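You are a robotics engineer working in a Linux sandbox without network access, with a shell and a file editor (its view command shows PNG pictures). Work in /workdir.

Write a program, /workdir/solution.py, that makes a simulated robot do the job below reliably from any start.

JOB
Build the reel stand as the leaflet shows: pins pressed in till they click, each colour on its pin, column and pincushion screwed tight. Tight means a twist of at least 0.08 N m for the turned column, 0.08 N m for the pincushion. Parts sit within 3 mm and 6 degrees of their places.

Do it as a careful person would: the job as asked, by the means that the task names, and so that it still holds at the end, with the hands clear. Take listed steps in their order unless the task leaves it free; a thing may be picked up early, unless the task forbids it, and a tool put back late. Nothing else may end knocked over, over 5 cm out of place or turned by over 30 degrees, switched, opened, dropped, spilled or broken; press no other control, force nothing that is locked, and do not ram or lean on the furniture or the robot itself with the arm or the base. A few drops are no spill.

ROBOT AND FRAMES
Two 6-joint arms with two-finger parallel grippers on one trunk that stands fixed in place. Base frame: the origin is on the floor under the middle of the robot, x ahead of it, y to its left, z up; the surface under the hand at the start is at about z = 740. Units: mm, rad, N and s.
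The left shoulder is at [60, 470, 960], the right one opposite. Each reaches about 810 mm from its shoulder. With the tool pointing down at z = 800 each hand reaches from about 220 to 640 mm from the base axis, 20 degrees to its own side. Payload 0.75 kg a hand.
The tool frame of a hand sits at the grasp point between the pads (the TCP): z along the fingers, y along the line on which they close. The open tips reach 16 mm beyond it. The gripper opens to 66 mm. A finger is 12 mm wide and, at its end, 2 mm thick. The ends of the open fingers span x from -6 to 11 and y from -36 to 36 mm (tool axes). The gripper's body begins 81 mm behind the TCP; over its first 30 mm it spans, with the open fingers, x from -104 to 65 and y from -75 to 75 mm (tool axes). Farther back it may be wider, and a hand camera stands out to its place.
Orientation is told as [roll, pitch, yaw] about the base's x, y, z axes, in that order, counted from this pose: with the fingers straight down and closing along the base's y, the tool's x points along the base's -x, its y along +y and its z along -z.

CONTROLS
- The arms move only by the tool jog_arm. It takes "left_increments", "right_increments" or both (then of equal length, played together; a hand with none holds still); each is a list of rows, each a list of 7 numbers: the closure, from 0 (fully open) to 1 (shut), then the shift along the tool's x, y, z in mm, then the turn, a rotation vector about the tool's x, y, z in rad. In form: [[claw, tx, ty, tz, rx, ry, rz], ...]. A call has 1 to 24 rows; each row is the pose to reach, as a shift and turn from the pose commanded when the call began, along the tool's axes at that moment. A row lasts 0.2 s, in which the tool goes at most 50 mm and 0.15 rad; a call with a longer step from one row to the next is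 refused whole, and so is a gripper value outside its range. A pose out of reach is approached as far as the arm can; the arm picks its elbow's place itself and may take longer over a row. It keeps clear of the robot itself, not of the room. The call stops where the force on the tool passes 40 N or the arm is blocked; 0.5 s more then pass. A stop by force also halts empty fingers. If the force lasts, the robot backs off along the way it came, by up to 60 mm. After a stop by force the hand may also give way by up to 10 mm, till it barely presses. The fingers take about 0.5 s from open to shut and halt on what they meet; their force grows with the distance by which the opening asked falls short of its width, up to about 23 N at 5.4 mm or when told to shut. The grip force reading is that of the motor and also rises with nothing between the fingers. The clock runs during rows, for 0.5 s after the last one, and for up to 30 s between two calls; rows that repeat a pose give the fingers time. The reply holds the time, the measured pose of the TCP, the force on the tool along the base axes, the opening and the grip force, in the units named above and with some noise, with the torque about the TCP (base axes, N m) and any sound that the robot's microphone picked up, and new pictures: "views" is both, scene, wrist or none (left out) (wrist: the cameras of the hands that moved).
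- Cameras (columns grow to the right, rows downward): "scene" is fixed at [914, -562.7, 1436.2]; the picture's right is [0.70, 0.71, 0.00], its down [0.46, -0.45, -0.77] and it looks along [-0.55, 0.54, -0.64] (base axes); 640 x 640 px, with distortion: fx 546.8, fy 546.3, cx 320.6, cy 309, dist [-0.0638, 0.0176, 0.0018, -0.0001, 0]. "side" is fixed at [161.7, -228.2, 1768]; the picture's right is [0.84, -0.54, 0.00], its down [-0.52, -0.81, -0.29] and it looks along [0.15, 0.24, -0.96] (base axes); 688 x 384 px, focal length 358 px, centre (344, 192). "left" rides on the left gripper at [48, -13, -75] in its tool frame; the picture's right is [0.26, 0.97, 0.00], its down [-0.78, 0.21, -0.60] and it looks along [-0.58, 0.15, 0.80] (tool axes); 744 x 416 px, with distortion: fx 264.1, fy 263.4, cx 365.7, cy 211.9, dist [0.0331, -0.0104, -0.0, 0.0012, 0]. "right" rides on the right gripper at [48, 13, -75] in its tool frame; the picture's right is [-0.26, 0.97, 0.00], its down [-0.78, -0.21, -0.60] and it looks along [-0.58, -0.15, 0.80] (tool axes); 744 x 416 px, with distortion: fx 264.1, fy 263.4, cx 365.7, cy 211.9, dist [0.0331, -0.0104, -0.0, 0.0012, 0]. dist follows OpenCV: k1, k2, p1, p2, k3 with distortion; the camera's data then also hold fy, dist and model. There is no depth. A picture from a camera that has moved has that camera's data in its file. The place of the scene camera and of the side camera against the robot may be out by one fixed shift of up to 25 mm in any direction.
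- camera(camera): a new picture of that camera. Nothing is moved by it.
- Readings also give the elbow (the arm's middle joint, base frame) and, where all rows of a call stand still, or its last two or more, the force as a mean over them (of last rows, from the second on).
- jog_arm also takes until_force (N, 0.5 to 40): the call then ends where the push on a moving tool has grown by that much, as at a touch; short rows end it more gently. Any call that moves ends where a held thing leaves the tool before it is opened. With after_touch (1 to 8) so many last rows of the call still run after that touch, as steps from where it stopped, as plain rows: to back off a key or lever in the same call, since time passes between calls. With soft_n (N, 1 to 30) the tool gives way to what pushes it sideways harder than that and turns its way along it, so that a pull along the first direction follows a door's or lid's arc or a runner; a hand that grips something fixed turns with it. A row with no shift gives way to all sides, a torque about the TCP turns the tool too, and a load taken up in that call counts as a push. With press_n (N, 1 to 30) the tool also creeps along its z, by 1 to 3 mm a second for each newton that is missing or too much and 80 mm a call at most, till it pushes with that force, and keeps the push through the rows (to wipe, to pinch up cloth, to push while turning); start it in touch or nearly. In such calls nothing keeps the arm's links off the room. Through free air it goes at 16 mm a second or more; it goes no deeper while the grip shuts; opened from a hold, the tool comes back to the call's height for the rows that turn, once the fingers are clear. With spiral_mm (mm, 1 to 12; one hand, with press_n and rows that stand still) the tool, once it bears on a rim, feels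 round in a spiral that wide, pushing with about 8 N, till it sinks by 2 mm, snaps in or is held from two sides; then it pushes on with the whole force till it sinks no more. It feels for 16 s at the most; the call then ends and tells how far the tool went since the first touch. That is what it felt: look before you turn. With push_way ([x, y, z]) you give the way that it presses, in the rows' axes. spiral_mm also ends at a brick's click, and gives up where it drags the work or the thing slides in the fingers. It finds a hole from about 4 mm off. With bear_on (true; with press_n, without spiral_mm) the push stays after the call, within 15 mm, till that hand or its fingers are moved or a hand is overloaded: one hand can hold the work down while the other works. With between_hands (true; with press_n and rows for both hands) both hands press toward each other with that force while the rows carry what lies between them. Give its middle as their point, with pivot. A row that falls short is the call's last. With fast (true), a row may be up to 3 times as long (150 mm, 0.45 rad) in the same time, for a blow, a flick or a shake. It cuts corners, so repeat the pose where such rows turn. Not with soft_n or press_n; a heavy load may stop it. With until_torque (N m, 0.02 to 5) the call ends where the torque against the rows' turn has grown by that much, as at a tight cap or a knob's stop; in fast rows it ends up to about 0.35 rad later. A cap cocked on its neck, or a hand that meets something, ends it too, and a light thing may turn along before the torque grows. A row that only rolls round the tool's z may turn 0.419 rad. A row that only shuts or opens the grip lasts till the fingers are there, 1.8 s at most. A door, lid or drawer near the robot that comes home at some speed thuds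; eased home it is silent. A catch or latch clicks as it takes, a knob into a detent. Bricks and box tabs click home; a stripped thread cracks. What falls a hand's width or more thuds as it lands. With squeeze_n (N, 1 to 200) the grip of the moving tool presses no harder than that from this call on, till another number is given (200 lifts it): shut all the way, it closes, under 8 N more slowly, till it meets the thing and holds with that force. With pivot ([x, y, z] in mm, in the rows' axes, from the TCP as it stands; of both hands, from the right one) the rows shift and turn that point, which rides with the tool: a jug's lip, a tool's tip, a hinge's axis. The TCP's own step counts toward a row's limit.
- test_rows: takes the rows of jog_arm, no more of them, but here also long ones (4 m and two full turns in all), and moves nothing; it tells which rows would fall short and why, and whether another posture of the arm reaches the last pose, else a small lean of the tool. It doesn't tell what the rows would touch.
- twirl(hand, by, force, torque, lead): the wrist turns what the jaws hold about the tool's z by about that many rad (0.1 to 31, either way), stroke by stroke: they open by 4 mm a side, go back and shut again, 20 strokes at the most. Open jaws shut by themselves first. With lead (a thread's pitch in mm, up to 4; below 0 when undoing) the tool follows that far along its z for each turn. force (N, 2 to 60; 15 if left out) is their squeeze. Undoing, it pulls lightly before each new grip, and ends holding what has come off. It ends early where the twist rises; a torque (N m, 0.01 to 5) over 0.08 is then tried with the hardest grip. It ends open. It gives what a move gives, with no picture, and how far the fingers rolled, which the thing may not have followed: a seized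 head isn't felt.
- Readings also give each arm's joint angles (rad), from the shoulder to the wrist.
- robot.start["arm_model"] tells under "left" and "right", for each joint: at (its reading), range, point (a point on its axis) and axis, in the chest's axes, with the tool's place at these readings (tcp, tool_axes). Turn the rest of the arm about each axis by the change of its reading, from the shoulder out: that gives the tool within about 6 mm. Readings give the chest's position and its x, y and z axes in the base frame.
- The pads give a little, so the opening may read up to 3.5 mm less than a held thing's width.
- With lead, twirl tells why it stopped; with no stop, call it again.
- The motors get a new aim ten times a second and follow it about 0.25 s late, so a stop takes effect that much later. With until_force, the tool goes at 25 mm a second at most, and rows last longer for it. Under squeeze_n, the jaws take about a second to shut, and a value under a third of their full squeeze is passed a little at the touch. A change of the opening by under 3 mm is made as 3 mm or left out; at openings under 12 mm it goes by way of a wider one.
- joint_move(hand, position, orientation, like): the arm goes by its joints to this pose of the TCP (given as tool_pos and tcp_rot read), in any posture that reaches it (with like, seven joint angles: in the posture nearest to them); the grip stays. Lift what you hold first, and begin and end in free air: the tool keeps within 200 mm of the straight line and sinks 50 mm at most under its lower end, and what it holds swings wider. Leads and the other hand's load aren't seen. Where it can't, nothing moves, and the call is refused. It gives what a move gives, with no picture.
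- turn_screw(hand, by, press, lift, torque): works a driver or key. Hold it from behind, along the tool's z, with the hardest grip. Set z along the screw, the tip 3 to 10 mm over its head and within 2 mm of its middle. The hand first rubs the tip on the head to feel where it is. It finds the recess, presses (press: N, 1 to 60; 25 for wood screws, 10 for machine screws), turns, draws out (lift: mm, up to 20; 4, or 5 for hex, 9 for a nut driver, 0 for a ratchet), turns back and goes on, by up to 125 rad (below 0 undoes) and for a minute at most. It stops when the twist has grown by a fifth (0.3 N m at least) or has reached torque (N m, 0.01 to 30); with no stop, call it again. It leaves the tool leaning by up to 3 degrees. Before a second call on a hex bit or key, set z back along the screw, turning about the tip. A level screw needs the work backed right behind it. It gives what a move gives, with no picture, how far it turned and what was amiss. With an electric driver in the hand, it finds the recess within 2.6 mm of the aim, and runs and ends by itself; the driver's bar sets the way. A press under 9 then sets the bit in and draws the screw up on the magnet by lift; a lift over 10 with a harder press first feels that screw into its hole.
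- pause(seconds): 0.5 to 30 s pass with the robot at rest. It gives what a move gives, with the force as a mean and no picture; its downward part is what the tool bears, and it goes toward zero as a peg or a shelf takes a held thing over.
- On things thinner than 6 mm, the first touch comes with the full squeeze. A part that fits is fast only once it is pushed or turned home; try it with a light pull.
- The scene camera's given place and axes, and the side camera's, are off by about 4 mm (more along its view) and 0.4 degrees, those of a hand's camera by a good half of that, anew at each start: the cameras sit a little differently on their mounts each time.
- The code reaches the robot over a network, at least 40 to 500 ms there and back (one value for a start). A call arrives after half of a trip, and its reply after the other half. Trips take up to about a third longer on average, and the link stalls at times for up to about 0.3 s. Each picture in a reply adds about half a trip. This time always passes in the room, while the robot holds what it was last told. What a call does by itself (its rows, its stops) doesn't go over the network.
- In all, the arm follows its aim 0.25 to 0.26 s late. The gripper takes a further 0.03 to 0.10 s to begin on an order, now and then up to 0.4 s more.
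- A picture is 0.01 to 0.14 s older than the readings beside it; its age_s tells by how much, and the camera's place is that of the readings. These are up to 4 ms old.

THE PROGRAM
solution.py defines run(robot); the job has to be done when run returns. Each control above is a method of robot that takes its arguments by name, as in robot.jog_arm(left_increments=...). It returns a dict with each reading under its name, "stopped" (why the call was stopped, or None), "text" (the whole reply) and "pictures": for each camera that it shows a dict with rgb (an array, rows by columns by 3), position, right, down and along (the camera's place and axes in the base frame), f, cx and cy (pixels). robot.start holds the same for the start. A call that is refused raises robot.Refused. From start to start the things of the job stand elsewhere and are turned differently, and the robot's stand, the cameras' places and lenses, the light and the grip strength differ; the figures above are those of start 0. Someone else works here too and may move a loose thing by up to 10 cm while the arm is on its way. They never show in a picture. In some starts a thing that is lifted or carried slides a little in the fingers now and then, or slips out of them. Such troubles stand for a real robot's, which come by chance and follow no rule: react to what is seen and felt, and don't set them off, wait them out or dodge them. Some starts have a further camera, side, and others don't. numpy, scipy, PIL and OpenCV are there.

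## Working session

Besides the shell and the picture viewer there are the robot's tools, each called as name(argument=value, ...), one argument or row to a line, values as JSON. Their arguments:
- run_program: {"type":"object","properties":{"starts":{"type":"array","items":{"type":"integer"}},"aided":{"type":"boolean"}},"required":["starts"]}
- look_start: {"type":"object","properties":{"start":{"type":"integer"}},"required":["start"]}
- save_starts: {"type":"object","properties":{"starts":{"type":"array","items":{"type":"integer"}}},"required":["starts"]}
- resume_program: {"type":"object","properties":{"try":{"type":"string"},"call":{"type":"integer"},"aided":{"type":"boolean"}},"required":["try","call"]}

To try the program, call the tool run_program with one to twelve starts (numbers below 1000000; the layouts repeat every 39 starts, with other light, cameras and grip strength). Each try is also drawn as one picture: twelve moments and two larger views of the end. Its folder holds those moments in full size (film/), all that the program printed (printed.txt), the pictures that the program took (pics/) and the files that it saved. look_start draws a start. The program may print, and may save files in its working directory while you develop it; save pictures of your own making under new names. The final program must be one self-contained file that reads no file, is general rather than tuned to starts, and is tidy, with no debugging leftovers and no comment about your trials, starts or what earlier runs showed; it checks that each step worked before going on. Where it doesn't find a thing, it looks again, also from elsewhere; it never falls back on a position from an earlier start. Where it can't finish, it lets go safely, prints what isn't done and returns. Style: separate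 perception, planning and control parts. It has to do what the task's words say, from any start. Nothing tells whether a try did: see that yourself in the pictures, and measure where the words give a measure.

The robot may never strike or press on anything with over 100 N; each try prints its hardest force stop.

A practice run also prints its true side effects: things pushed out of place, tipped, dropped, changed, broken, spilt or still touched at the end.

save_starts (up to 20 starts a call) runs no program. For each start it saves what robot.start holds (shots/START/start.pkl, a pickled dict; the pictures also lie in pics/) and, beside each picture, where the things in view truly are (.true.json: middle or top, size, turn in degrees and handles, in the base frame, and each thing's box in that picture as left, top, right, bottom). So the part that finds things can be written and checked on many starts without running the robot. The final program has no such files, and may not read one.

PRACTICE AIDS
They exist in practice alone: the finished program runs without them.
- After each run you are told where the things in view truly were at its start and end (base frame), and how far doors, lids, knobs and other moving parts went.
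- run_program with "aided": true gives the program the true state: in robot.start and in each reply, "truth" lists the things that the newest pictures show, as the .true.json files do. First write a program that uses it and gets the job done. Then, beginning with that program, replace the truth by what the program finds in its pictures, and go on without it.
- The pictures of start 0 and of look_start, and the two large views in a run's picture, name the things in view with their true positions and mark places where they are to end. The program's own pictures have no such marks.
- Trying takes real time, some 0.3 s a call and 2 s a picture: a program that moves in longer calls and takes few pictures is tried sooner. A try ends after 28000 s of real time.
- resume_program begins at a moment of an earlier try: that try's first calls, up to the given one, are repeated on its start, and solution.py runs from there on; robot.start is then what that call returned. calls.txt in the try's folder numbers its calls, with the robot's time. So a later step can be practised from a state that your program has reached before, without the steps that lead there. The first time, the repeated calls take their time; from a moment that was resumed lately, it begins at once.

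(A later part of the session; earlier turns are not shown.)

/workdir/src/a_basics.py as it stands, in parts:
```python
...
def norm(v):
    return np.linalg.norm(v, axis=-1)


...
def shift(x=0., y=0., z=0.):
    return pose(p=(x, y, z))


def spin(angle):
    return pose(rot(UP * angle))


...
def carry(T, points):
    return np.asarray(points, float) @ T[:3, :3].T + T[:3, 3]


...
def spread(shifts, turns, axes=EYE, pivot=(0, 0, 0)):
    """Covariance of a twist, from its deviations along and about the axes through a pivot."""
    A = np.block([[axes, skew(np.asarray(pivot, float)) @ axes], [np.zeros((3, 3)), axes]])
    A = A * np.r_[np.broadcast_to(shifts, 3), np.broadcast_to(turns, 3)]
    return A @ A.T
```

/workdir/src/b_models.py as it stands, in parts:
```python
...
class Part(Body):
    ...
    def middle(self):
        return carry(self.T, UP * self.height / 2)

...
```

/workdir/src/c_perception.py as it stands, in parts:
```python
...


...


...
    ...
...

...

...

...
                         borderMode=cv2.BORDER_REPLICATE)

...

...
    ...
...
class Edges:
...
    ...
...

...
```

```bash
    return Body('board', solids + [Lathe(holder, at) for at in HOLDERS], pose())


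def make_base():
    slab = [(a * r, b * r, z) for a, b in LARGE_REELS.values()
            for r, z in ((70, 0), (70, BASE_TOP - 1.2), (68.8, BASE_TOP))]
    stud = [(2.4, BASE_TOP, 'brass'), (2.4, STUD_TOP - .7, 'brass'), (1.7, STUD_TOP, 'brass'), (0, STUD_TOP)]
    boss = [(12.4, BASE_TOP, 'walnut'), (12.4, BOSS_TOP - .4, 'walnut'), (12, BOSS_TOP, 'walnut'),
            (3.26, BOSS_TOP, 'dark'), (3.26, 16, 'dark'), (0, 16)]
    plate = box((-64, -52), (-22.3, 22.3), (BASE_TOP - 1, BASE_TOP + .05), 'brass')
    bosses = [Lathe(boss, socket_at(corner)) for corner in LARGE_REELS.values()]
    return Body('base', [Hull(slab, 'oak'), plate, Lathe(stud)] + bosses, pose())


def make_pin(name):
    profile = [(0, 0, 'brass'), (1.5, 0, 'brass'), (3, 3.1, 'brass'), (3, 53.9, 'brass'), (1.5, 57, 'brass'), (0, 57)]
    return Part(name, [Lathe(profile)], 45, 6, two_way=True)


def make_reel(colour):
    r, h, thread, label_out, label_in, bore, grip = ((17, 42, 15.7, 14.95, 4.96, 3.5, 31) if colour in LARGE_REELS
                                                     else (11.5, 28, 10.2, 9.4, 4.4, 3, 19))
    profile = [(bore, 0, 'beech'), (label_in, 0, colour), (label_out, 0, 'beech'), (r, 0, 'beech'),
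               (r, 3.3, 'beech'), (thread, 3.3, colour), (thread, h - 3.3, 'beech'), (r, h - 3.3, 'beech'),
               (r, h, 'beech'), (label_out, h, colour), (label_in, h, 'beech'), (bore, h, 'dark'), (bore, 0)]
    return Part(colour + ' reel', [Lathe(profile)], grip, 2 * r, two_way=True)


def make_column():
    wood = [(0, 0), (13.7, 0), (13.7, 2.8), (8.8, 19.8), (12.2, 30.2), (12.2, 57.9), (9.1, 64.9), (12.8, 71.7),
            (12.8, SHOULDER_OF_COLUMN)]
    rod = [(2.85, SHOULDER_OF_COLUMN, 'brass'), (2.85, 122, 'brass'), (1.85, 123, 'brass'), (0, 123)]
    return Part('column', [Lathe([(*point, 'walnut') for point in wood] + rod)], 52, 24.5)


def make_tier():
    disc = [(0, 0, 'oak'), (51.9, 0, 'oak'), (51.9, TIER_TOP, 'oak'), (11.1, TIER_TOP, 'oak'),
            (11.1, HUB_TOP, 'oak'), (3.3, HUB_TOP, 'dark'), (3.3, 1, 'dark'), (0, 1)]
    brass = [(2.1, TIER_TOP, 'brass'), (2.1, BRASS_PEG_TOP - 1, 'brass'), (1.1, BRASS_PEG_TOP, 'brass'),
             (0, BRASS_PEG_TOP)]
    wooden = [(5.8, TIER_TOP, 'beech'), (5.8, WOODEN_PEG_TOP - .7, 'beech'), (5.1, WOODEN_PEG_TOP, 'beech'),
              (0, WOODEN_PEG_TOP)]
    pegs = [Lathe(brass, peg_at(corner)) for corner in SMALL_REELS.values()] + [Lathe(wooden, peg_at(THIMBLE_CORNER))]
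    return Part('upper tier', [Lathe(disc)] + pegs, 26, 22.2, keyed=True)


def make_thimble():
    profile = [(0, 3, 'dark'), (7.3, 3, 'dark'), (7.3, 0, 'mirror'), (9, 0, 'mirror'), (9, 1.6, 'mirror'),
               (8.2, 2.6, 'mirror'), (6.3, 20, 'mirror'), (0, 22)]
    return Part('thimble', [Lathe(profile)], 14, 15)


def make_cushion():
    profile = [(0, 0, 'walnut'), (10.5, 0, 'walnut'), (10.5, 12, 'walnut'), (23.7, 12, 'walnut'),
               (23.7, 22.4, 'walnut'), (20.9, 22.4, 'velvet'), (22.2, 27, 'velvet'), (18.2, 34.7, 'velvet'),
               (11, 38.5, 'velvet'), (0, 40)]
    return Part('pincushion', [Lathe(profile)], 19.5, 47.4)


# The hand, in the tool frame. A finger's y counts from half the opening.
FULL_OPENING = 66.
PAD = np.array([4., 0., 10.])
DOWN = np.diag([-1., 1., -1.])
FINGER_TIP = [(-1.3, 0, 15.8), (10.5, 0, 16.2), (-1.3, 2.3, 15.5), (8.7, 2.4, 15.5),
              (-24.3, 6.4, -48.4), (-24.3, 27, -46), (21, 27, -46), (22, 6.4, -48)]
FINGER_KNUCKLE = [(16.3 + 11 * np.cos(a), y, -49.5 + 11 * np.sin(a))
                  for a in np.arange(12) * np.pi / 6 for y in (7, 27)]
FINGER_ROOT = list(itertools.product((-26, 18.3), (7, 28), (-81, -47.5)))
FINGER_LINES = np.array([[(9.48, 4.22, 11.29), (15.26, 16.59, -17.33)],
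                         [(-2.66, .37, 11.95), (-23.19, 6.04, -45.2)],
                         [(7.33, .1, 16.22), (.95, -.04, 15.95)]])
FINGER = Hull(FINGER_TIP), Hull(FINGER_ROOT + list(itertools.product((28,), (7, 28), (-58, -40))))
PALM = (box((-104, 65), (-75, 75), (-111, -81)), box((30, 65), (-35, 35), (-81, -68)),
        Hull(list(itertools.product((-110, 70), (-75, 75), (-111,))) +
             list(itertools.product((-40, 40), (-45, 45), (-235,)))))


def camera_mount(side):
    """The hand camera's nominal pose in the tool frame; side is 1 on the right and -1 on the left."""
    axes = [[-.2561 * side, -.7758, -.5767], [.9667, -.2055 * side, -.1528 * side], [0, -.5966, .8026]]
    return pose(Rotation.from_matrix(axes).as_matrix(), (47.72, 12.63 * side, -75.15))


# The arm, from its shoulder: waist, shoulder, elbow, forearm roll, wrist pitch and wrist roll.
UPPER_ARM, FOREARM, HAND_LENGTH = np.array([59.55, 0, 300]), 300., 199.7
ELBOW_STRAIGHT = np.arctan2(UPPER_ARM[0], UPPER_ARM[2])
FLANGE_TO_TOOL = np.array([[0, 0, 1.], [0, 1, 0], [-1, 0, 0]])


def forward(q):
    """The tool's pose from the shoulder, and the joints' axes and points on them."""
    waist = rot((0, 0, q[0]))
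    elbow = waist @ rot((0, q[1], 0)) @ UPPER_ARM
    forearm = waist @ rot((0, q[1] + q[2] - np.pi / 2, 0))
    wrist = elbow + FOREARM * forearm[:, 0]
    hand = forearm @ rot((q[3], 0, 0)) @ rot((0, q[4], 0))
    axes = np.array([UP, waist[:, 1], waist[:, 1], forearm[:, 0], hand[:, 1], hand[:, 0]])
    points = np.array([np.zeros(3), np.zeros(3), elbow, wrist, wrist, wrist])
    return pose(hand @ rot((q[5], 0, 0)) @ FLANGE_TO_TOOL, wrist + HAND_LENGTH * hand[:, 0]), axes, points


def inverse(T):
    """The joints that put the tool at T (one pose or a stack); not numbers where it is out of reach."""
    wrist = T[..., :3, 3] - HAND_LENGTH * T[..., :3, 2]
    upper = norm(UPPER_ARM)
    with np.errstate(invalid='ignore'):
        bend = np.arccos((norm(wrist) ** 2 - upper ** 2 - FOREARM ** 2) / (2 * upper * FOREARM))
    waist = np.arctan2(wrist[..., 1], wrist[..., 0])
    lean = (np.arctan2(norm(wrist[..., :2]), wrist[..., 2]) -
            np.arctan2(FOREARM * np.sin(bend), upper + FOREARM * np.cos(bend)))
    c, s, cw, sw = np.sin(lean + bend), -np.cos(lean + bend), np.cos(waist), np.sin(waist)
    forearm = np.stack([np.stack([cw * c, sw * c, -s], -1), np.stack([-sw, cw, 0 * cw], -1),
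                        np.stack([cw * s, sw * s, c], -1)], -2)
    M = forearm @ T[..., :3, :3] @ FLANGE_TO_TOOL.T
    return np.stack([waist, lean - ELBOW_STRAIGHT, bend + ELBOW_STRAIGHT, np.arctan2(M[..., 1, 0], -M[..., 2, 0]),
                     np.arccos(np.clip(M[..., 0, 0], -1, 1)), np.arctan2(M[..., 0, 1], M[..., 0, 2])], -1)


E
cat > c_perception.py <<'E'
# =================================================================================== PERCEPTION

OPPONENTS = np.array([[.25, .35, .2], [1., -1., 0], [.5, .5, -1.]], np.float32).T
PROFILE_STEP, PROFILE_HALF = .5, 10     # profiles across an edge: pixels a sample, samples a side
COLOUR_CAP = .33                        # colours farther apart than this are simply different


def hue(rgb):
    """Colour features that change little with the light."""
    logs = np.log(np.maximum(rgb, 0) + 10)
    return np.stack([logs[..., 0] - logs[..., 1], logs[..., 2] - logs[..., 1], .22 * logs[..., 1]], -1)


def colour_gap(a, b):
    return np.minimum(norm(a - b), COLOUR_CAP)


class Picture:
    """An undistorted picture with its camera's pose T; blind marks pixels that show nothing of use."""

    def __init__(self, shot):
        self.f, self.centre = shot['f'], np.array([shot['cx'], shot['cy']])
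        self.size = np.array(shot['rgb'].shape[1::-1])
        ideal = np.array([[self.f, 0, shot['cx']], [0, self.f, shot['cy']], [0, 0, 1]])
        lens = ideal.copy()
        lens[1, 1] = shot.get('fy', self.f)
        u, v = cv2.initUndistortRectifyMap(lens, np.array(shot.get('dist', np.zeros(5)), float), None, ideal,
                                           tuple(self.size), cv2.CV_32FC1)
        self.rgb = cv2.remap(shot['rgb'].astype(np.float32), u, v, cv2.INTER_CUBIC, borderMode=cv2.BORDER_REPLICATE)
        self.blind = (u < 2) | (v < 2) | (u > self.size[0] - 3) | (v > self.size[1] - 3)
        axes = Rotation.from_matrix(np.c_[shot['right'], shot['down'], shot['along']]).as_matrix()
        self.T = pose(axes, shot['position'])

    @property
    def eye(self):
        return self.T[:3, 3]

    def pixels(self, local):
        return local[..., :2] / np.maximum(local[..., 2:], 2) * self.f + self.centre

    def project(self, points):
        return self.pixels(carry(inv(self.T), points))

    def rays(self, uv):
        return unit(np.concatenate([(uv - self.centre) / self.f, np.ones(uv.shape[:-1] + (1,))], -1)) @ self.T[:3, :3].T

    def shows(self, uv, border=3):
        inside = ((uv > border) & (uv < self.size - 1 - border)).all(-1)
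        at = np.where(inside[..., None], uv, 0).round().astype(int)
        return inside & ~self.blind[at[..., 1], at[..., 0]]

    def sample(self, uv, image=None):
        uv = uv.astype(np.float32)
        return cv2.remap(self.rgb if image is None else image, uv[..., 0], uv[..., 1], cv2.INTER_LINEAR,
                         borderMode=cv2.BORDER_REPLICATE)

    def grid(self, step, low=(0, 0), high=(np.inf, np.inf)):
        low, high = np.maximum(low, 0), np.minimum(high, self.size)
        return np.dstack(np.meshgrid(np.arange(low[0], high[0], step), np.arange(low[1], high[1], step)))

    def render(self, bodies, uv):
        """Depth, index of the body and colour that the models give at these pixels."""
        shape, rays = uv.shape[:-1], self.rays(uv.reshape(-1, 2))
        depth, who = np.full(len(rays), np.inf), np.full(len(rays), -1)
        colour = np.tile(np.array(COLOURS['room'], float), (len(rays), 1))
        for i, body in enumerate(bodies):
            R = body.T[:3, :3]
            eye = (self.eye - body.T[:3, 3]) @ R
            for solid in body.solids:
                to_centre = R @ (solid.centre - eye)
                beyond = to_centre @ to_centre - solid.radius ** 2
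                k = np.flatnonzero(rays @ to_centre > (np.sqrt(beyond) if beyond > 0 else -np.inf))
                if len(k):
                    far, normal, paint = solid.cast(eye, rays[k] @ R)
                    nearer = far < depth[k]
                    k, normal, paint = k[nearer], normal[nearer] @ R.T, paint[nearer]
                    bounce = rays[k, 2:] - 2 * (rays[k] * normal).sum(1)[:, None] * normal[:, 2:]
                    mirrored = np.where(bounce > 0, COLOURS['ceiling'], .85 * colour[k])
                    colour[k] = np.where(paint < 0, mirrored, paint * (.62 + .38 * np.maximum(normal[:, 2:], -.3)))
                    depth[k], who[k] = far[nearer], i
        return depth.reshape(shape), who.reshape(shape), colour.reshape(shape + (3,))

    def balance(self, bodies):
        """Scales the colours so that the mat and the table come out as in the models."""
        uv = self.grid(9)
        depth, who, colour = self.render(bodies, uv)
        place = self.eye + self.rays(uv) * np.minimum(depth, 1e4)[..., None]
        floor = (who == 0) & self.shows(uv) & (place[..., 0] < 140) & (np.abs(place[..., 1]) < 440)
        mat = floor & (place[..., 2] > -1)
        use = mat if mat.sum() > 60 else floor
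        if use.sum() > 20:
            self.rgb *= np.median(colour[use] / np.maximum(self.sample(uv)[use], 1), axis=0).astype(np.float32)

    def hide_fingers(self, mount, opening):
        mask = np.zeros(self.blind.shape, np.uint8)
        for corners, side in itertools.product((FINGER_TIP, FINGER_KNUCKLE, FINGER_ROOT), (1, -1)):
            uv = self.pixels(carry(inv(mount), np.add(corners, (0, opening / 2, 0)) * (1, side, 1)))
            cv2.fillConvexPoly(mask, cv2.convexHull(uv.round().astype(np.int32)), 1)
        self.blind |= cv2.dilate(mask, cv2.getStructuringElement(cv2.MORPH_ELLIPSE, (9, 9))) > 0

    def smooth(self, sigma):
        return cv2.GaussianBlur(self.rgb, (0, 0), sigma) @ OPPONENTS


class Edges:
    """Points on the edges that the wanted bodies should show, each with the colour profile across it."""

    def __init__(self, picture, bodies, wanted=None, pitch=5):
        found = [(np.zeros((0, 3)), np.zeros((0, 3)), np.zeros(0, int))]
        for i, body in enumerate(bodies):
            local = inv(picture.T) @ body.T
            for solid in body.solids if wanted is None or body in wanted else []:
                centre = carry(local, solid.centre)
                if (np.abs(centre[:2]) - 1.8 * solid.radius < .55 * centre[2] * picture.size / picture.f).all():
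                    points, tangents = solid.edges(inv(local)[:3, 3], pitch / picture.f)
                    found.append((carry(local, points), tangents @ local[:3, :3].T, np.full(len(points), i)))
        points, tangents, who = (np.concatenate(column) for column in zip(*found))
        uv = picture.pixels(points)
        across = unit(tangents[:, :2] * points[:, 2:] - points[:, :2] * tangents[:, 2:])[:, ::-1] * [1, -1]
        k = np.flatnonzero((points[:, 2] > 15) & picture.shows(uv, 6))
        depth, _, colour = picture.render(bodies, uv[k, None] + across[k, None] * np.array([[-.2], [.2]]))
        far = norm(points[k])
        k = k[(np.abs(depth.min(1) - far) < .012 * far + 1) & (norm((colour[:, 0] - colour[:, 1]) @ OPPONENTS) > 10)]
        self.points, self.who, self.uv, self.across = points[k], who[k], uv[k], across[k]
        at = (np.arange(2 * PROFILE_HALF) - PROFILE_HALF + .5) * PROFILE_STEP
        between = (at[1:] + at[:-1]) / 2
        blur = np.exp(-.5 * ((between[:, None] - between) / 1.3) ** 2) * PROFILE_STEP / (1.3 * np.sqrt(2 * np.pi))
        colour = picture.render(bodies, self.uv[:, None] + self.across[:, None] * at[:, None])[2]
        self.profile = blur @ np.diff(colour @ OPPONENTS, axis=1)
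        self.window = np.exp(-.5 * (between / 2.2) ** 2)

    def search(self, picture, image, reach):
        """Finds the places across each edge, within reach pixels, that look like its profile."""
        n = int(reach / PROFILE_STEP)
        at = (np.arange(2 * (PROFILE_HALF + n)) - PROFILE_HALF - n + .5) * PROFILE_STEP
        line, along = self.uv[:, None] + self.across[:, None] * at[:, None], self.across[:, None, ::-1] * [-1, 1]
        seen = np.diff(sum(picture.sample(line + k * along, image) for k in (-1.3, 0, 1.3)) / 3, axis=1)
        slide = np.lib.stride_tricks.sliding_window_view
        weighted = (self.profile * self.window[:, None]).astype(np.float32)
        cross = np.einsum('ndci,nic->nd', slide(seen, len(self.window), axis=1), weighted)
        expected = (weighted * self.profile).sum((1, 2))[:, None]
        present = slide((seen ** 2).sum(2), len(self.window), axis=1) @ self.window
        score = cross / np.sqrt(expected * (present + .02 * expected + 3) + 1e-9)
        score *= np.minimum(1, (6 * expected / np.maximum(present, 1e-6)) ** .25)
        a, b, c = score[:, :-2], score[:, 1:-1], score[:, 2:]
        peak = (b > a) & (b >= c) & (b > .45)
        fine = np.where(peak, .5 * (a - c) / np.minimum(a - 2 * b + c, -1e-6), 0)
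        self.peak_at, self.peak = (np.arange(1 - n, n) + fine) * PROFILE_STEP, np.where(peak, (b - .45) / .55, 0)
        self.trust = np.clip(np.sqrt(expected[:, 0]) / 7, .15, 1)

    def match(self, offsets, width):
        """For each edge the best place near its offset, and how good it is."""
        merit = self.peak * np.exp(-.5 * ((self.peak_at - offsets[:, None]) / width) ** 2)
        return self.peak_at[np.arange(len(merit)), merit.argmax(1)], merit.max(1)

    def jacobian(self, picture, origin):
        """How far each edge moves across itself for a twist about origin."""
        depth = self.points[:, 2:]
        rate = np.c_[self.across, -(self.across * self.points[:, :2]).sum(1) / depth[:, 0]] * picture.f / depth
        rate = rate @ picture.T[:3, :3].T
        return np.c_[rate, np.cross(carry(picture.T, self.points) - origin, rate)]


Fit = namedtuple('Fit', 'quality camera_cov covs counts qualities')


def fit(picture, bodies, camera_cov=None, free=None, held=None, wanted=None, reaches=(8, 4, 2.5)):
    """Moves the camera and the free bodies (a dict of covariances) till the models' edges lie on the
    picture's. The held body rides with the camera."""
    free, image = free or {}, picture.smooth(.7)
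    covs = [np.eye(6) * 1e-12 if camera_cov is None else camera_cov] + list(free.values())
    blocks = [slice(6 * i, 6 * i + 6) for i in range(len(covs))]
    prior, moved = np.zeros((6 * len(covs),) * 2), np.zeros(6 * len(covs))
    for block, cov in zip(blocks, covs):
        prior[block, block] = np.linalg.inv(cov)
    for reach in reaches:
        edges = Edges(picture, bodies, wanted)
        if not len(edges.uv):
            return Fit(0., covs[0], free, dict.fromkeys(bodies, 0), dict.fromkeys(bodies, 0.))
        edges.search(picture, image, reach)
        of = {body: edges.who == i for i, body in enumerate(bodies)}
        J = np.hstack([-edges.jacobian(picture, picture.eye) * (1 if held is None else ~of[held][:, None])] +
                      [edges.jacobian(picture, body.T[:3, 3]) * of[body][:, None] for body in free])
        step = np.zeros(len(moved))
        for width in np.geomspace(reach, max(.9, reach / 5), 8):
            offsets, merit = edges.match(J @ step, width)
            weight = merit * edges.trust / max(1, width / 1.5) ** 2
            information = J.T @ (J * weight[:, None]) + prior
            step = np.linalg.solve(information, J.T @ (weight * offsets) - prior @ moved)
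        moved += step
        for block, body in zip(blocks[1:], free):
            body.T = nudge(body.T, step[block])
        before, picture.T = picture.T, nudge(picture.T, step[:6])
        if held is not None:
            held.T = picture.T @ inv(before) @ held.T
    good, cov = (edges.match(J @ step, 1.2)[1] > .3) * edges.trust, np.linalg.inv(information)
    counts = {body: edges.trust[k].sum() for body, k in of.items()}
    return Fit(good.sum() / edges.trust.sum(), cov[:6, :6], {body: cov[b, b] for b, body in zip(blocks[1:], free)},
               counts, {body: good[k].sum() / max(counts[body], 1e-9) for body, k in of.items()})


def likely_camera_poses(picture, bodies, span, count=3):
    """Turns the camera about itself by up to span radians; gives the poses where the edges agree best."""
    edges = Edges(picture, bodies, pitch=9)
    jump = edges.profile.sum(1)
    k = norm(jump) > 15
    if k.sum() < 10:
        return [picture.T]
    points, across, jump, image = edges.points[k], edges.across[k], unit(jump[k]), picture.smooth(2.8)
    angles, turns, scores = np.arange(-span, span + 1e-6, 4 / picture.f), [], []
    for roll in np.linspace(-.6 * span, .6 * span, 9):
        R = Rotation.from_rotvec([(a, b, roll) for a in angles for b in angles]).as_matrix()
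        uv = picture.pixels(points @ R.transpose(0, 2, 1))
        seen = picture.sample(uv + 3 * across, image) - picture.sample(uv - 3 * across, image)
        agree = np.maximum((seen * jump).sum(2), 0) ** 2 / ((seen ** 2).sum(2) + 60)
        scores.append((agree * picture.shows(uv)).mean(1))
        turns.append(R)
    turns, scores, poses = np.concatenate(turns), np.concatenate(scores), []
    for _ in range(count):
        best = turns[scores.argmax()]
        poses.append(picture.T @ pose(best.T))
        scores[norm(turns[:, 2] - best[2]) < 12 / picture.f] = 0
    return poses


def orient(picture, bodies, camera_cov, span):
    """Finds a roughly known camera's pose from the bodies in its picture."""
    results = []
    for T in likely_camera_poses(picture, bodies, span):
        picture.T = T
        results.append((fit(picture, bodies, camera_cov, reaches=(14, 8, 4)).quality, picture.T))
    quality, picture.T = max(results, key=lambda result: result[0])
    return quality


def find_board(picture):
    """The board frame in the robot's base frame, roughly, from the outline of the blue mat."""
    cell, (xs, ys) = 5., (np.arange(0, 1000, 5.), np.arange(-900, 900, 5.))
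    X, Y = np.meshgrid(xs, ys, indexing='ij')
    uv = picture.project(np.dstack([X, Y, np.full(X.shape, TABLE_TOP + MAT_THICKNESS)]))
    rgb = picture.sample(uv, cv2.GaussianBlur(picture.rgb, (0, 0), 1))
    usable = picture.shows(uv) & (rgb.max(2) > .45 * np.percentile(picture.rgb.max(2), 80))
    blueness = np.log((rgb[..., 2] + 10) / (rgb[..., 0] + 10))
    vote = np.clip((blueness - np.percentile(blueness[usable], (10, 95)).mean()) / .15, -1, 1) * usable
    U, V = np.meshgrid(np.arange(-56, 57) * cell, np.arange(-92, 93) * cell, indexing='ij')
    results = []
    for yaw in np.arange(-.2, .201, .02):
        x, y = np.cos(yaw) * U + np.sin(yaw) * V, np.cos(yaw) * V - np.sin(yaw) * U
        outside = np.maximum(np.maximum(MAT_X[0] - x, x - MAT_X[1]), np.abs(y) - MAT_Y[1])
        pattern = np.where(outside < 0, 1., -1. * (outside < 35))
        pattern[np.maximum(np.abs(x), np.abs(y)) < 70] = -1
        score = cv2.filter2D(vote.astype(np.float32), -1, pattern, borderType=cv2.BORDER_CONSTANT)
        i, j = np.unravel_index(score.argmax(), score.shape)
        results.append((score[i, j], xs[i], ys[j], yaw))
    _, x, y, yaw = max(results)
    return shift(x, y, TABLE_TOP + MAT_THICKNESS) @ spin(yaw)


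def measure_mount(picture, mount, opening):
    """The hand camera's pose in the frame of the fingers, from the fingers' outlines."""
    grey, share = cv2.GaussianBlur(picture.rgb.mean(2), (0, 0), .7), np.linspace(0, 1, 16)[:, None]
    lines = np.array([(a + share * (b - a) + (0, opening / 2, 0)) * (1, side, 1)
                      for side in (1, -1) for a, b in FINGER_LINES])
    cores = np.repeat([(4, side * (opening / 2 + 2), -10) for side in (1, -1)], 3, axis=0)
    prior, twist = np.linalg.inv(spread(2.2, .002)), np.zeros(6)

    def project(twist, points):
        return picture.pixels(carry(inv(nudge(mount, twist)), points))

    for reach in (22, 14, 8, 5, 3, 2, 2):
        uv = project(twist, lines)
        outward = unit(uv[:, -1] - uv[:, 0])[:, ::-1] * [1, -1]
        outward *= np.sign(((uv.mean(1) - project(twist, cores)) * outward).sum(1))[:, None]
        outward, uv, at = np.repeat(outward, len(share), 0), uv.reshape(-1, 2), np.arange(-reach - 2, reach + 2.1, .5)
        seen = picture.sample(uv[:, None] + outward[:, None] * at[:, None], grey)
        rise = seen[:, 4:-2] - seen[:, 2:-4]
        score = rise * (seen[:, :-6] < .55 * seen[:, 6:]) * (seen[:, :-6] < .45 * np.percentile(grey, 85))
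        i, j = np.arange(len(uv)), np.clip(score.argmax(1), 1, rise.shape[1] - 2)
        a, b, c = rise[i, j - 1], rise[i, j], rise[i, j + 1]
        offset = at[3:-3][j] + .5 * np.clip(.5 * (a - c) / np.minimum(a - 2 * b + c, -1e-6), -1, 1)
        weight = (score[i, j] > 4) * picture.shows(uv, 5) / (1 + (3 * offset / reach) ** 2) ** 2
        weight *= np.repeat([1, 1, .3] * 2, len(share))
        J = np.array([((project(twist + 1e-4 * e, lines).reshape(-1, 2) - uv) * outward).sum(1) * 1e4
                      for e in np.eye(6)]).T
        twist = twist + np.linalg.solve(J.T @ (J * weight[:, None]) + prior, J.T @ (weight * offset) - prior @ twist)
    return nudge(mount, twist), weight.sum() / (4.6 * len(share))


class Calibration:
    """Where an arm's fingers truly are for its joint readings, learnt from its camera's pictures.

    A Kalman filter holds the joints' offsets (6), the shoulder's shift (3), a lasting twist of the
    tool (6) and a twist that holds only near the latest posture (6).
    """
    LASTING = np.r_[[.02] * 3, [.06] * 3, 15, 15, 3, [1] * 3, [.002] * 3]
    LOCAL = np.r_[[.7] * 3, [.004] * 3]

    def __init__(self, shoulder, side):
        self.nominal_shoulder, self.mount, self.last = shoulder, camera_mount(side), None
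        self.x, self.cov = np.zeros(21), np.diag(np.r_[self.LASTING, self.LOCAL] ** 2)

    @property
    def shoulder(self):
        return shift(*self.x[6:9]) @ self.nominal_shoulder

    @property
    def tool_twist(self):
        return nudge(pose(), self.x[9:15] + self.x[15:])

    def tool(self, q):
        return self.shoulder @ forward(q + self.x[:6])[0] @ self.tool_twist

    def joints(self, T):
        return inverse(inv(self.shoulder) @ T @ inv(self.tool_twist)) - self.x[:6]

    def jacobian(self, q, point):
        """The twist about point for each joint's turn."""
        _, axes, points = forward(q + self.x[:6])
        axes = axes @ self.shoulder[:3, :3].T
        return np.c_[np.cross(axes, point - carry(self.shoulder, points)), axes].T

    def _camera(self, q):
        tool = self.tool(q)
        camera, R = tool @ self.mount, tool[:3, :3]
        by_tool = np.block([[R, skew(tool[:3, 3] - camera[:3, 3]) @ R], [np.zeros((3, 3)), R]])
        return camera, np.hstack([self.jacobian(q, camera[:3, 3]), np.eye(6, 3), by_tool, by_tool])

    def predict(self, q):
        """The camera's pose and its covariance."""
        kept = np.ones(21)
        kept[15:] = 0 if self.last is None else .9 * np.exp(-norm(q - self.last) / .6)
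        self.x, self.last = self.x * kept, q
        self.cov = self.cov * np.outer(kept, kept) + np.diag(np.r_[self.LASTING ** 2 * 1e-5,
                                                                   self.LOCAL ** 2 * (1 - kept[15:] ** 2)])
        camera, H = self._camera(q)
        return camera, H @ self.cov @ H.T

    def correct(self, q, camera, camera_cov):
        """Takes in the camera's pose as fitted under the predicted covariance."""
        start = self.x
        for _ in range(3):
            expected, H = self._camera(q)
            S = H @ self.cov @ H.T
            gain = np.linalg.solve(S, H @ self.cov).T
            self.x = start + gain @ (twist_between(expected, camera) + H @ (self.x - start))
        self.cov = self.cov - .7 * gain @ (S - camera_cov) @ gain.T


def likeness(picture, others, part):
    """How much better the picture is explained with the part than without: as an area in square mm,
    and as a share of the most that could be expected. None where it is mostly out of sight."""
    uv = picture.project(carry(part.T, part.skin))
    if picture.shows(uv).mean() < .35:
        return None
    step = max(1., np.ptp(uv, axis=0).max() / 45)
    uv = picture.grid(step, uv.min(0) - 1, uv.max(0) + 2)
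    _, who, with_part = picture.render(others + [part], uv)
    k = (who == len(others)) & picture.shows(uv)
    if k.sum() < 12:
        return None
    seen, with_part, without = hue(picture.sample(uv)[k]), hue(with_part[k]), hue(picture.render(others, uv[k])[2])
    gain = (colour_gap(seen, without) - colour_gap(seen, with_part)).sum()
    area = (step * norm(part.middle - picture.eye) / picture.f) ** 2
    return gain * area / COLOUR_CAP, gain / max(colour_gap(with_part, without).sum(), .03 * k.sum())


def colour_spots(part, pictures, others, count):
    """The places on the table that have most of the part's main colour and are not explained otherwise."""
    cell, (xs, ys) = 2., (np.arange(-270, 220, 2.), np.arange(-600, 600, 2.))
    X, Y = np.meshgrid(xs, ys, indexing='ij')
    lathe = part.solids[0]
    areas = norm(lathe.steps) * (lathe.profile[:-1, 0] + lathe.profile[1:, 0]) * (1.2 + lathe.normals[:, 1])
    paint = max(map(tuple, lathe.colours), key=lambda c: areas[(lathe.colours == c).all(1)].sum())
    paint, radius = (COLOURS['ceiling'], 6.5) if paint[0] < 0 else (np.multiply(paint, .9), max(part.radius, 5))
    reach = np.hypot(*np.mgrid[-45:46, -45:46]) * cell
    disc, ring = (np.float32(k / k.sum()) for k in (reach < .85 * radius, np.abs(reach - 1.3 * radius - 16) < 5))
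    total, weights = np.zeros(X.shape), np.full(X.shape, 1e-3)
    for picture in pictures:
        uv = picture.grid(2)
        seen, known = hue(picture.rgb[::2, ::2]), hue(picture.render(others, uv)[2])
        gain = np.maximum(colour_gap(seen, known) - colour_gap(seen, hue(np.array(paint))), 0) / COLOUR_CAP
        points = np.dstack([X, Y, np.full(X.shape, min(.6 * part.height, 2 * part.radius) - 3)])
        uv = picture.project(points)
        shown = np.float32(picture.shows(uv) & (picture.sample(uv).max(2) > 45))
        gain = picture.sample(uv / 2, np.float32(gain)) * shown
        weight = cv2.filter2D(shown, -1, disc) ** 2 * (picture.f / norm(points - picture.eye))
        total += weight * (cv2.filter2D(gain, -1, disc) - 2 * cv2.filter2D(gain, -1, ring))
        weights += weight
    score, spots = total / (weights + .1), []
    while len(spots) < count and score.max() > .04:
        i, j = np.unravel_index(score.argmax(), score.shape)
        spots.append(np.array([xs[i], ys[j], 0.]))
        score[np.hypot(X - xs[i], Y - ys[j]) < radius + 15] = 0
    return spots


def resting_poses(part, spot):
    """The ways in which the part could rest with its middle over spot, as (pose, covariance)."""
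    floor, half = float(floor_at(spot)), UP * part.height / 2
    edges = [(spot[0] - MAT_X[0], (-1, 0, 0)), (MAT_X[1] - spot[0], (1, 0, 0)),
             (spot[1] - MAT_Y[0], (0, -1, 0)), (MAT_Y[1] - spot[1], (0, 1, 0))]
    inside, outward = min(edges)
    near_edge = abs(inside) < part.radius + 10
    stands = [(EYE, level, spread((5, 5, .3), (.004, .004, .3))) for level in
              ((0., -MAT_THICKNESS) if near_edge else (floor,))]
    if near_edge:
        lean = np.arctan(1.3 * MAT_THICKNESS / (2 * part.radius))
        stands.append((rot(np.cross(UP, outward) * lean), part.radius * np.sin(lean) - MAT_THICKNESS,
                       spread((5, 5, 1.5), (.1, .1, .3), pivot=half)))
    for R, level, cov in stands:
        for yaw in np.arange(12) * np.pi / 6 if part.keyed else (0,):
            yield pose(R, spot * (1, 1, 0) - R @ half * (1, 1, 0) + UP * level) @ spin(yaw), cov
    if part.height > 1.2 * part.radius:
        for yaw in np.arange(0, np.pi if part.two_way else 2 * np.pi, np.pi / 8):
            R = rot(UP * yaw) @ rot((0, np.pi / 2, 0))
            cov = spread((5, 5, 2 if near_edge else .5), (.01, .15 if near_edge else .05, .25), rot(UP * yaw), R @ half)
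            yield pose(R, spot * (1, 1, 0) - R @ half + UP * (floor + part.radius)), cov


def settle(part, picture, others, spot):
    """The resting pose near spot that explains the picture best, as (share, pose, covariance)."""
    near = [body for body in others if not isinstance(body, Part) or norm(body.middle - spot) < 160]
    ranked, results = [], []
    for part.T, cov in resting_poses(part, spot):
        seen = likeness(picture, near, part)
        if seen:
            ranked.append((seen[0] + 1e6 * (part.T[2, 2] > .7 and not part.keyed), part.T, cov))
    for _, part.T, cov in sorted(ranked, key=lambda entry: -entry[0])[:6]:
        result = fit(picture, near + [part], free={part: cov}, wanted=[part], reaches=(10, 6, 3))
        seen = likeness(picture, near, part)
        if seen:
            quality = result.qualities[part]
            results.append((seen[0] * (.3 + quality), (seen[1] + quality) / 2, part.T, cov))
    return max(results, key=lambda result: result[0])[1:] if results else (0., None, None)


def search(part, pictures, others, count=3):
    """Looks for a loose part anywhere in the pictures; gives (share, pose, covariance) of the best place."""
    best = (0., None, None)
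    for spot in colour_spots(part, pictures, others, count):
        around = spot + np.array([(a, b, c) for a in (-1, 1) for b in (-1, 1) for c in (0, 1)]) * part.radius
        clearest = max(pictures, key=lambda p: p.shows(p.project(around)).mean() ** 3 * p.f / norm(spot - p.eye))
        best = max(best, settle(part, clearest, others, spot), key=lambda result: result[0])
        if best[0] > .65:
            break
    return best


E
cat > ../dev/p1.py <<'E'
import sys,pickle,glob,json,time
exec(''.join(open(f'/workdir/src/{n}.py').read() for n in ('a_basics','b_models','c_perception')))
np.set_printoptions(precision=1,suppress=True,linewidth=170)
def truth(s):
    th={}
    for f in glob.glob(f'/workdir/shots/{s%39}/pics/*.true.json'):
        for t in json.load(open(f))['things']: th[(t['name'],tuple(t['centre']))]=t
    return list(th.values())
def one(s):
    t0=time.time();st=pickle.load(open(f'/workdir/shots/{s}/start.pkl','rb'));T=truth(s)
    b=[t for t in T if 'board' in t['name']][0]['centre'];C=np.array([b[0]+45,b[1],746])
    P=Picture(st['pictures']['scene']);B=find_board(P);P.T=inv(B)@P.T
    fixed=[make_board(),make_base(),make_column()]+[make_pin('pin') for k in range(4)]
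    fixed[2].T=shift(*COLUMN_STAND)
    for p,h in zip(fixed[3:],HOLDERS): p.T=shift(*h)
    q=orient(P,fixed,spread(15,.02),.03);P.balance(fixed);q=fit(P,fixed,spread(5,.01)).quality
    out=f'{s} {B[:2,3]-C[:2]} yaw{B[1,0]:.2f} q{q:.2f}'
    for part in [make_tier(),make_cushion()]+[make_reel(c) for c in [*LARGE_REELS,*SMALL_REELS]]+[make_thimble()]:
        sh,part.T,cov=search(part,[P],fixed)
        if part.T is None: out+=f' | {part.name[:3]} none';continue
        kind={'upp':'tier','pin':'cush' if 'cush' in part.name else 'small','thi':'thim'}.get(part.name[:3],'large' if part.radius>15 else 'small')
        t=min([t for t in T if kind in t['name']] or T,key=lambda t:norm(t['centre']-C-part.middle));e=norm(t['centre']-C-part.middle);tilt=np.degrees(np.arccos(part.T[2,2]))
        if e>4 or abs(tilt-t['tilt'])>10 or sh<.5: out+=f' | {part.name[:4]} {sh:.2f} e{e:.0f} t{tilt:.0f}/{t["tilt"]:.0f}'
        if sh>.4: fixed.append(part)
    return out+f' {time.time()-t0:.0f}s'
if __name__=='__main__':
    from multiprocessing import Pool
    with Pool(2) as p:
        for o in p.imap(one,[int(a) for a in sys.argv[1:]] or range(39)): print(o)
E
cd ../dev; OMP_NUM_THREADS=1 python p1.py
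```

```text
0 [-13.  30.] yaw0.02 q0.92 | thim 0.62 e251 t90/0 4s
1 [7. 5.] yaw0.02 q0.92 | uppe 0.47 e0 t0/0 | red  0.69 e10 t0/0 | thim 0.72 e420 t90/0 4s
2 [  2. -25.] yaw-0.02 q0.92 | blue 0.54 e7 t0/0 | purp 0.66 e8 t0/0 | thim 0.75 e359 t90/0 3s
3 [  7. -25.] yaw-0.02 q0.76 | red  0.06 e416 t91/0 | thim 0.71 e516 t90/0 4s
4 [17. -5.] yaw-0.02 q0.77 | uppe 0.16 e390 t0/0 | pinc 0.25 e423 t92/0 | blue 0.61 e8 t0/0 | purp 0.09 e247 t90/0 | thim 0.70 e304 t90/0 5s
5 [-28.  10.] yaw-0.02 q0.93 | purp 0.69 e7 t0/0 | thim 0.63 e395 t90/90 4s
6 [  7. -20.] yaw-0.02 q0.89 | thim 0.71 e307 t90/0 3s
7 [12. 20.] yaw0.00 q0.52 | uppe 0.13 e435 t0/6 | red  0.13 e6 t0/0 | gree 0.75 e6 t0/0 | blue 0.60 e8 t0/0 | purp 0.65 e6 t5/0 | thim 0.71 e483 t90/0 4s
8 [12.  0.] yaw0.02 q0.90 | uppe 0.40 e0 t0/0 | blue 0.73 e8 t0/0 | pink 0.69 e7 t0/0 | thim 0.71 e571 t91/0 4s
9 [-23.  10.] yaw-0.02 q0.95 | gree 0.80 e9 t0/0 | thim 0.72 e242 t90/0 4s
10 [ -3. -10.] yaw-0.02 q0.88 | red  0.32 e4 t12/12 | gre none | thim 0.68 e4 t23/0 4s
11 [ 7. 20.] yaw0.02 q0.93 | blue 0.75 e10 t0/0 | thim 0.73 e287 t90/0 3s
12 [-23.  10.] yaw0.02 q0.93 | thim 0.67 e431 t90/0 4s
13 [-8.  0.] yaw-0.02 q0.92 | purp 0.68 e5 t6/0 | thim 0.75 e272 t90/0 3s
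14 [22. 10.] yaw0.00 q0.91 | purp 0.65 e9 t0/0 | thim 0.69 e347 t90/0 4s
15 [7. 0.] yaw-0.02 q0.93 | thim 0.71 e443 t90/0 3s
16 [-18.   5.] yaw0.02 q0.92 | blue 0.71 e7 t0/0 | oran 0.49 e1 t0/0 | thim 0.68 e386 t91/0 4s
17 [22. 10.] yaw0.00 q0.93 | thim 0.65 e63 t90/90 4s
18 [-13.   5.] yaw0.02 q0.92 | purp 0.69 e7 t0/0 | oran 0.76 e4 t92/90 | thim 0.67 e562 t90/0 3s
19 [ 17. -25.] yaw-0.02 q0.63 | uppe 0.14 e236 t0/0 | pinc 0.19 e465 t91/0 | purp 0.64 e8 t0/0 | thim 0.72 e415 t90/0 5s
20 [-18.   0.] yaw0.02 q0.91 | blue 0.57 e7 t0/0 | thim 0.56 e459 t90/0 3s
21 [-3. 30.] yaw-0.02 q0.90 | yell 0.71 e7 t12/12 | thim 0.70 e711 t89/0 3s
22 [-3. 15.] yaw0.02 q0.92 | blue 0.55 e7 t0/11 | thim 0.71 e625 t90/0 4s
23 [-28.  10.] yaw0.02 q0.94 | uppe 0.49 e1 t0/6 | gree 0.78 e8 t0/0 | purp 0.57 e6 t0/0 | thim 0.66 e219 t90/0 4s
24 [ -3. -10.] yaw-0.02 q0.92 | thim 0.69 e236 t91/0 4s
25 [12.  5.] yaw-0.02 q0.94 | red  0.14 e23 t86/0 | thim 0.72 e483 t89/0 3s
26 [-8.  5.] yaw0.02 q0.92 | gree 0.82 e11 t0/0 | blue 0.65 e12 t0/0 | thim 0.71 e504 t90/0 3s
27 [17. 10.] yaw0.02 q0.93 | red  0.71 e8 t0/0 | yell 0.46 e1 t0/0 | thim 0.74 e387 t90/0 4s
28 [-8. 10.] yaw-0.02 q0.74 | red  0.47 e1 t14/18 | gree 0.74 e7 t0/0 | purp 0.54 e7 t0/0 | thim 0.76 e684 t89/0 4s
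29 [17.  0.] yaw-0.02 q0.89 | blue 0.65 e8 t0/0 | thim 0.74 e520 t89/0 4s
30 [ 7. 25.] yaw-0.02 q0.93 | thim 0.66 e219 t90/0 3s
31 [  2. -20.] yaw0.02 q0.84 | uppe 0.16 e32 t12/0 | blue 0.58 e7 t0/0 | pink 0.70 e9 t0/0 | thim 0.74 e349 t90/0 4s
32 [ 17. -15.] yaw-0.02 q0.53 | uppe 0.37 e6 t0/6 | pinc 0.23 e139 t93/0 | red  0.70 e8 t0/0 | gree 0.31 e1 t0/0 | thim 0.63 e349 t90/0 4s
33 [  2. -10.] yaw-0.02 q0.64 | pinc 0.14 e103 t88/0 | pink 0.67 e9 t0/0 | thim 0.66 e483 t90/0 4s
34 [7. 5.] yaw0.00 q0.89 | purp 0.68 e7 t0/0 | thim 0.65 e509 t90/0 4s
35 [12. 15.] yaw0.02 q0.89 | blue 0.67 e8 t0/0 | thim 0.73 e210 t90/0 4s
36 [12. 10.] yaw0.02 q0.94 | blue 0.60 e8 t0/0 | purp 0.64 e7 t0/0 | thim 0.71 e266 t90/0 3s
37 [-13. -25.] yaw-0.02 q0.92 | pink 0.70 e10 t0/0 | purp 0.59 e13 t0/0 | thim 0.62 e344 t90/0 4s
38 [ 17. -10.] yaw0.02 q0.93 | red  0.11 e309 t90/0 3s
```

```bash
cd /workdir/src; python - <<'E'
s=open('c_perception.py').read()
a=s.index('def likeness(');b=s.index('def colour_spots(')
s=s[:a]+'''def likeness(picture, others, part, slack=0.):
    """How much better the picture is explained with the part than without: as an area in square mm,
    and as a share of the most that could be expected. The part may first slide by up to slack mm to
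    where that is most. None where it is mostly out of sight."""
    uv, scale = picture.project(carry(part.T, part.skin)), norm(part.middle - picture.eye) / picture.f
    if picture.shows(uv).mean() < .35:
        return None
    step = max(1., np.ptp(uv, axis=0).max() / 40)
    n = int(slack / scale / step)
    uv = picture.grid(step, uv.min(0) - (n + 1) * step, uv.max(0) + (n + 2) * step)
    (_, who, with_part), (_, behind, without) = picture.render(others + [part], uv), picture.render(others, uv)
    shown, seen, without = picture.shows(uv), hue(picture.sample(uv)), hue(without)
    rows, columns = np.nonzero(who[n:-n - 1, n:-n - 1] == len(others)) + np.array([[n], [n]])
    if shown[rows, columns].sum() < 12:
        return None
    offsets = np.unique(np.linspace(-n, n, 13).round().astype(int))
    slides, with_part = np.array(list(itertools.product(offsets, offsets))), hue(with_part[rows, columns])
    k = rows + slides[:, 1:], columns + slides[:, :1]
    unexplained = np.where(behind < 0, COLOUR_CAP / 2, colour_gap(seen, without))
    gains = ((unexplained[k] - colour_gap(seen[k], with_part)) * shown[k]).sum(1)
    best = gains.argmax()
    ray = picture.rays(picture.project(part.middle) + slides[best] * step)
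    if n and ray[2] < -.3:
        part.T = shift(*(picture.eye + ray * (part.middle - picture.eye)[2] / ray[2] - part.middle)) @ part.T
    most = (np.maximum(colour_gap(without[k][best], with_part), .08) * shown[k][best]).sum()
    return gains[best] * (step * scale) ** 2 / COLOUR_CAP, gains[best] / max(most, 1.)


'''+s[b:]
s=s.replace("    def grid(self, step, low=(0, 0), high=(np.inf, np.inf)):\n        low, high = np.maximum(low, 0), np.minimum(high, self.size)\n","    def grid(self, step, low=(0, 0), high=None):\n        high = self.size if high is None else high\n")
s=s.replace("""        seen, known = hue(picture.rgb[::2, ::2]), hue(picture.render(others, uv)[2])
        gain = np.maximum(colour_gap(seen, known) - colour_gap(seen, hue(np.array(paint))), 0) / COLOUR_CAP
""","""        seen, (_, behind, known) = hue(picture.rgb[::2, ::2]), picture.render(others, uv)
        unexplained = np.where(behind < 0, COLOUR_CAP / 2, colour_gap(seen, hue(known)))
        gain = np.maximum(unexplained - colour_gap(seen, hue(np.array(paint))), 0) / COLOUR_CAP
""")
s=s.replace("""        seen = likeness(picture, near, part)
        if seen:
            ranked""","""        seen = likeness(picture, near, part, 14)
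        if seen:
            ranked""").replace("wanted=[part], reaches=(10, 6, 3))","wanted=[part], reaches=(5, 3))")
s=s.replace('''def find_board(picture):
    """The board frame in the robot's base frame, roughly, from the outline of the blue mat."""''','''def find_mat(picture):
    """The board frame in the robot's base frame, roughly, from the outline of the blue mat."""''')
s=s.replace('''def measure_mount(''','''def find_board(picture, bodies):
    """The board frame in the robot's base frame and how well the bodies fit. Puts the fixed camera's
    picture into the board frame."""
    given = picture.T
    picture.T = inv(find_mat(picture)) @ given
    orient(picture, bodies, spread(15, .02), .03)
    picture.balance(bodies)
    quality = fit(picture, bodies, spread(5, .01)).quality
    T = given @ inv(picture.T)
    return shift(*T[:2, 3], TABLE_TOP + MAT_THICKNESS) @ spin(np.arctan2(T[1, 0], T[0, 0])), quality


def measure_mount(''')
open('c_perception.py','w').write(s)
s=open('../dev/p1.py').read()
s=s.replace(";B=find_board(P);P.T=inv(B)@P.T","").replace("q=orient(P,fixed,spread(15,.02),.03);P.balance(fixed);q=fit(P,fixed,spread(5,.01)).quality","B,q=find_board(P,fixed)").replace("B[1,0]:.2f","B[1,0]:.3f").replace("""t{tilt:.0f}/{t["tilt"]:.0f}'""","""t{tilt:.0f}/{t["tilt"]:.0f}'+(f' {part.middle[:2].round()}' if e>30 else '')""")
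open('../dev/p1.py','w').write(s)
E
cd ../dev; OMP_NUM_THREADS=1 python p1.py
```

```text
0 [-10.5  22.2] yaw0.000 q0.92 | thim 0.62 e518 t90/0 [225. 303.] 4s
1 [11.1 -5.2] yaw0.004 q0.92 | uppe 0.46 e2 t0/0 | red  0.68 e10 t0/0 | thim 0.67 e418 t90/0 [172. -66.] 4s
2 [  0.8 -21.5] yaw-0.008 q0.92 | blue 0.54 e7 t0/0 | purp 0.66 e9 t0/0 | thim 0.69 e360 t90/0 [ 165. -146.] 4s
3 [  5.6 -13.1] yaw0.001 q0.76 | red  0.10 e454 t0/0 [ 230. -236.] | thim 0.65 e515 t90/0 [ 185. -254.] 4s
4 [17.6 -4.8] yaw0.002 q0.77 | uppe 0.19 e391 t0/0 [ 211. -262.] | pinc 0.30 e431 t89/0 [ 186. -252.] | blue 0.61 e8 t0/0 | purp 0.16 e9 t81/0 | thim 0.67 e271 t90/0 [ 190. -309.] 5s
5 [-17.3  -8.5] yaw0.001 q0.93 | red  0.66 e5 t17/19 | gree 0.64 e12 t0/0 | purp 0.68 e7 t0/0 | thim 0.56 e396 t90/90 [ 147. -212.] 5s
6 [  9.6 -13.2] yaw0.004 q0.89 | thim 0.69 e580 t89/0 [ 238. -337.] 4s
7 [12.7 16.2] yaw0.001 q0.52 | uppe 0.15 e442 t0/6 [236. -92.] | red  0.07 e8 t97/0 | blue 0.60 e8 t0/0 | thim 0.70 e463 t90/0 [ 198. -126.] 4s
8 [11.8 -1.3] yaw0.006 q0.90 | uppe 0.41 e2 t1/0 | blue 0.72 e8 t0/0 | pink 0.68 e7 t0/0 | thim 0.66 e571 t91/0 [216. 350.] 4s
9 [-23.2   7.7] yaw-0.001 q0.95 | gree 0.79 e9 t0/0 | thim 0.72 e249 t90/0 [179. -51.] 4s
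10 [-4.9 -6.8] yaw0.003 q0.88 | red  0.32 e1 t10/12 | gre none | thim 0.62 e397 t90/0 [ 168. -185.] 4s
11 [10.2 16.7] yaw-0.002 q0.93 | blue 0.75 e10 t0/0 | thim 0.69 e294 t90/0 [174. -13.] 4s
12 [-25.    6.6] yaw0.004 q0.93 | thim 0.69 e416 t90/0 [ 153. -100.] 4s
13 [-8.6  3.7] yaw-0.001 q0.92 | thim 0.72 e273 t89/0 [177.  95.] 3s
14 [18.8  8. ] yaw0.003 q0.91 | blue 0.68 e7 t0/0 | thim 0.64 e347 t90/0 [213. 318.] 4s
15 [  5.7 -12. ] yaw-0.003 q0.93 | thim 0.62 e429 t90/0 [197. 212.] 4s
16 [-16.7  -0.2] yaw0.003 q0.92 | blue 0.71 e7 t0/0 | oran 0.49 e1 t0/0 | thim 0.71 e383 t90/0 [ 196. -125.] 4s
17 [20.9 12. ] yaw-0.002 q0.93 | thim 0.61 e65 t90/90 [ 195. -153.] 4s
18 [-12.6   0.4] yaw0.003 q0.92 | purp 0.69 e7 t0/0 | thim 0.68 e508 t90/0 [177. 216.] 4s
19 [ 11.6 -20. ] yaw-0.002 q0.63 | uppe 0.19 e229 t0/0 [ 221. -236.] | pinc 0.24 e456 t91/0 [ 213. -216.] | purp 0.63 e8 t0/0 | thim 0.78 e401 t90/0 [ 172. -260.] 5s
20 [-12.8  -0.5] yaw0.002 q0.91 | blue 0.56 e7 t0/0 | thim 0.57 e460 t91/0 [ 170. -290.] 4s
21 [-10.4   9.4] yaw-0.000 q0.90 | thim 0.67 e660 t90/0 [ 98. 459.] 4s
22 [-4.3 12.6] yaw-0.001 q0.92 | thim 0.67 e634 t90/0 [224. 321.] 5s
23 [-25.    4.7] yaw0.001 q0.94 | gree 0.78 e8 t0/0 | purp 0.57 e6 t0/0 | thim 0.66 e311 t90/0 [171.  42.] 5s
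24 [ -2.7 -11.5] yaw-0.004 q0.92 | uppe 0.44 e1 t2/0 | red  0.60 e4 t2/0 | thim 0.66 e236 t90/0 [ 141. -112.] 5s
25 [10.8  3.3] yaw0.001 q0.94 | red  0.19 e10 t86/0 | purp 0.65 e7 t0/0 | thim 0.68 e485 t89/0 [ 33. 459.] 4s
26 [-12.2  -2.4] yaw0.003 q0.92 | blue 0.66 e11 t0/0 | thim 0.64 e524 t90/0 [212. 272.] 4s
27 [14.5  3. ] yaw0.003 q0.93 | yell 0.47 e1 t0/0 | thim 0.69 e388 t90/0 [ 37. 502.] 4s
28 [-14.8   8. ] yaw0.002 q0.74 | red  0.39 e1 t11/18 | gree 0.74 e7 t0/0 | purp 0.54 e7 t0/0 | thim 0.70 e681 t90/0 [104. 556.] 4s
29 [21.  -1.6] yaw-0.006 q0.89 | uppe 0.45 e0 t0/0 | blue 0.64 e8 t0/0 | pink 0.66 e7 t0/0 | thim 0.69 e520 t90/0 [172. 468.] 4s
30 [ 3.3 10.9] yaw-0.001 q0.93 | thim 0.69 e433 t90/0 [187. 259.] 3s
31 [ -4.4 -15.5] yaw0.001 q0.84 | uppe 0.17 e20 t11/0 | blue 0.58 e7 t0/0 | pink 0.69 e9 t0/0 | thim 0.68 e349 t90/0 [178. 156.] 4s
32 [17.  -9.4] yaw-0.006 q0.53 | pinc 0.22 e137 t89/0 [-185.   81.] | gree 0.31 e1 t0/0 | thim 0.63 e353 t90/0 [187. -54.] 4s
33 [-2.4 -7.1] yaw-0.001 q0.64 | pinc 0.17 e461 t90/0 [ 228. -161.] | thim 0.63 e501 t90/0 [ 231. -242.] 5s
34 [8.6 6.4] yaw0.001 q0.89 | purp 0.68 e7 t0/0 | thim 0.66 e515 t90/0 [163. 259.] 4s
35 [12.6  6.2] yaw0.002 q0.89 | blue 0.67 e9 t0/0 | purp 0.63 e7 t0/0 | thim 0.66 e212 t90/0 [ 173. -259.] 4s
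36 [14.   9.1] yaw-0.001 q0.94 | blue 0.61 e8 t0/0 | purp 0.64 e7 t0/0 | thim 0.79 e272 t91/0 [ 171. -117.] 4s
37 [ -9.2 -12.1] yaw0.004 q0.92 | purp 0.60 e12 t0/0 | thim 0.66 e340 t90/0 [ 167. -163.] 4s
38 [ 15.  -15.4] yaw0.003 q0.93 | red  0.15 e311 t90/0 [212. -55.] | purp 0.50 e1 t83/90 4s
```

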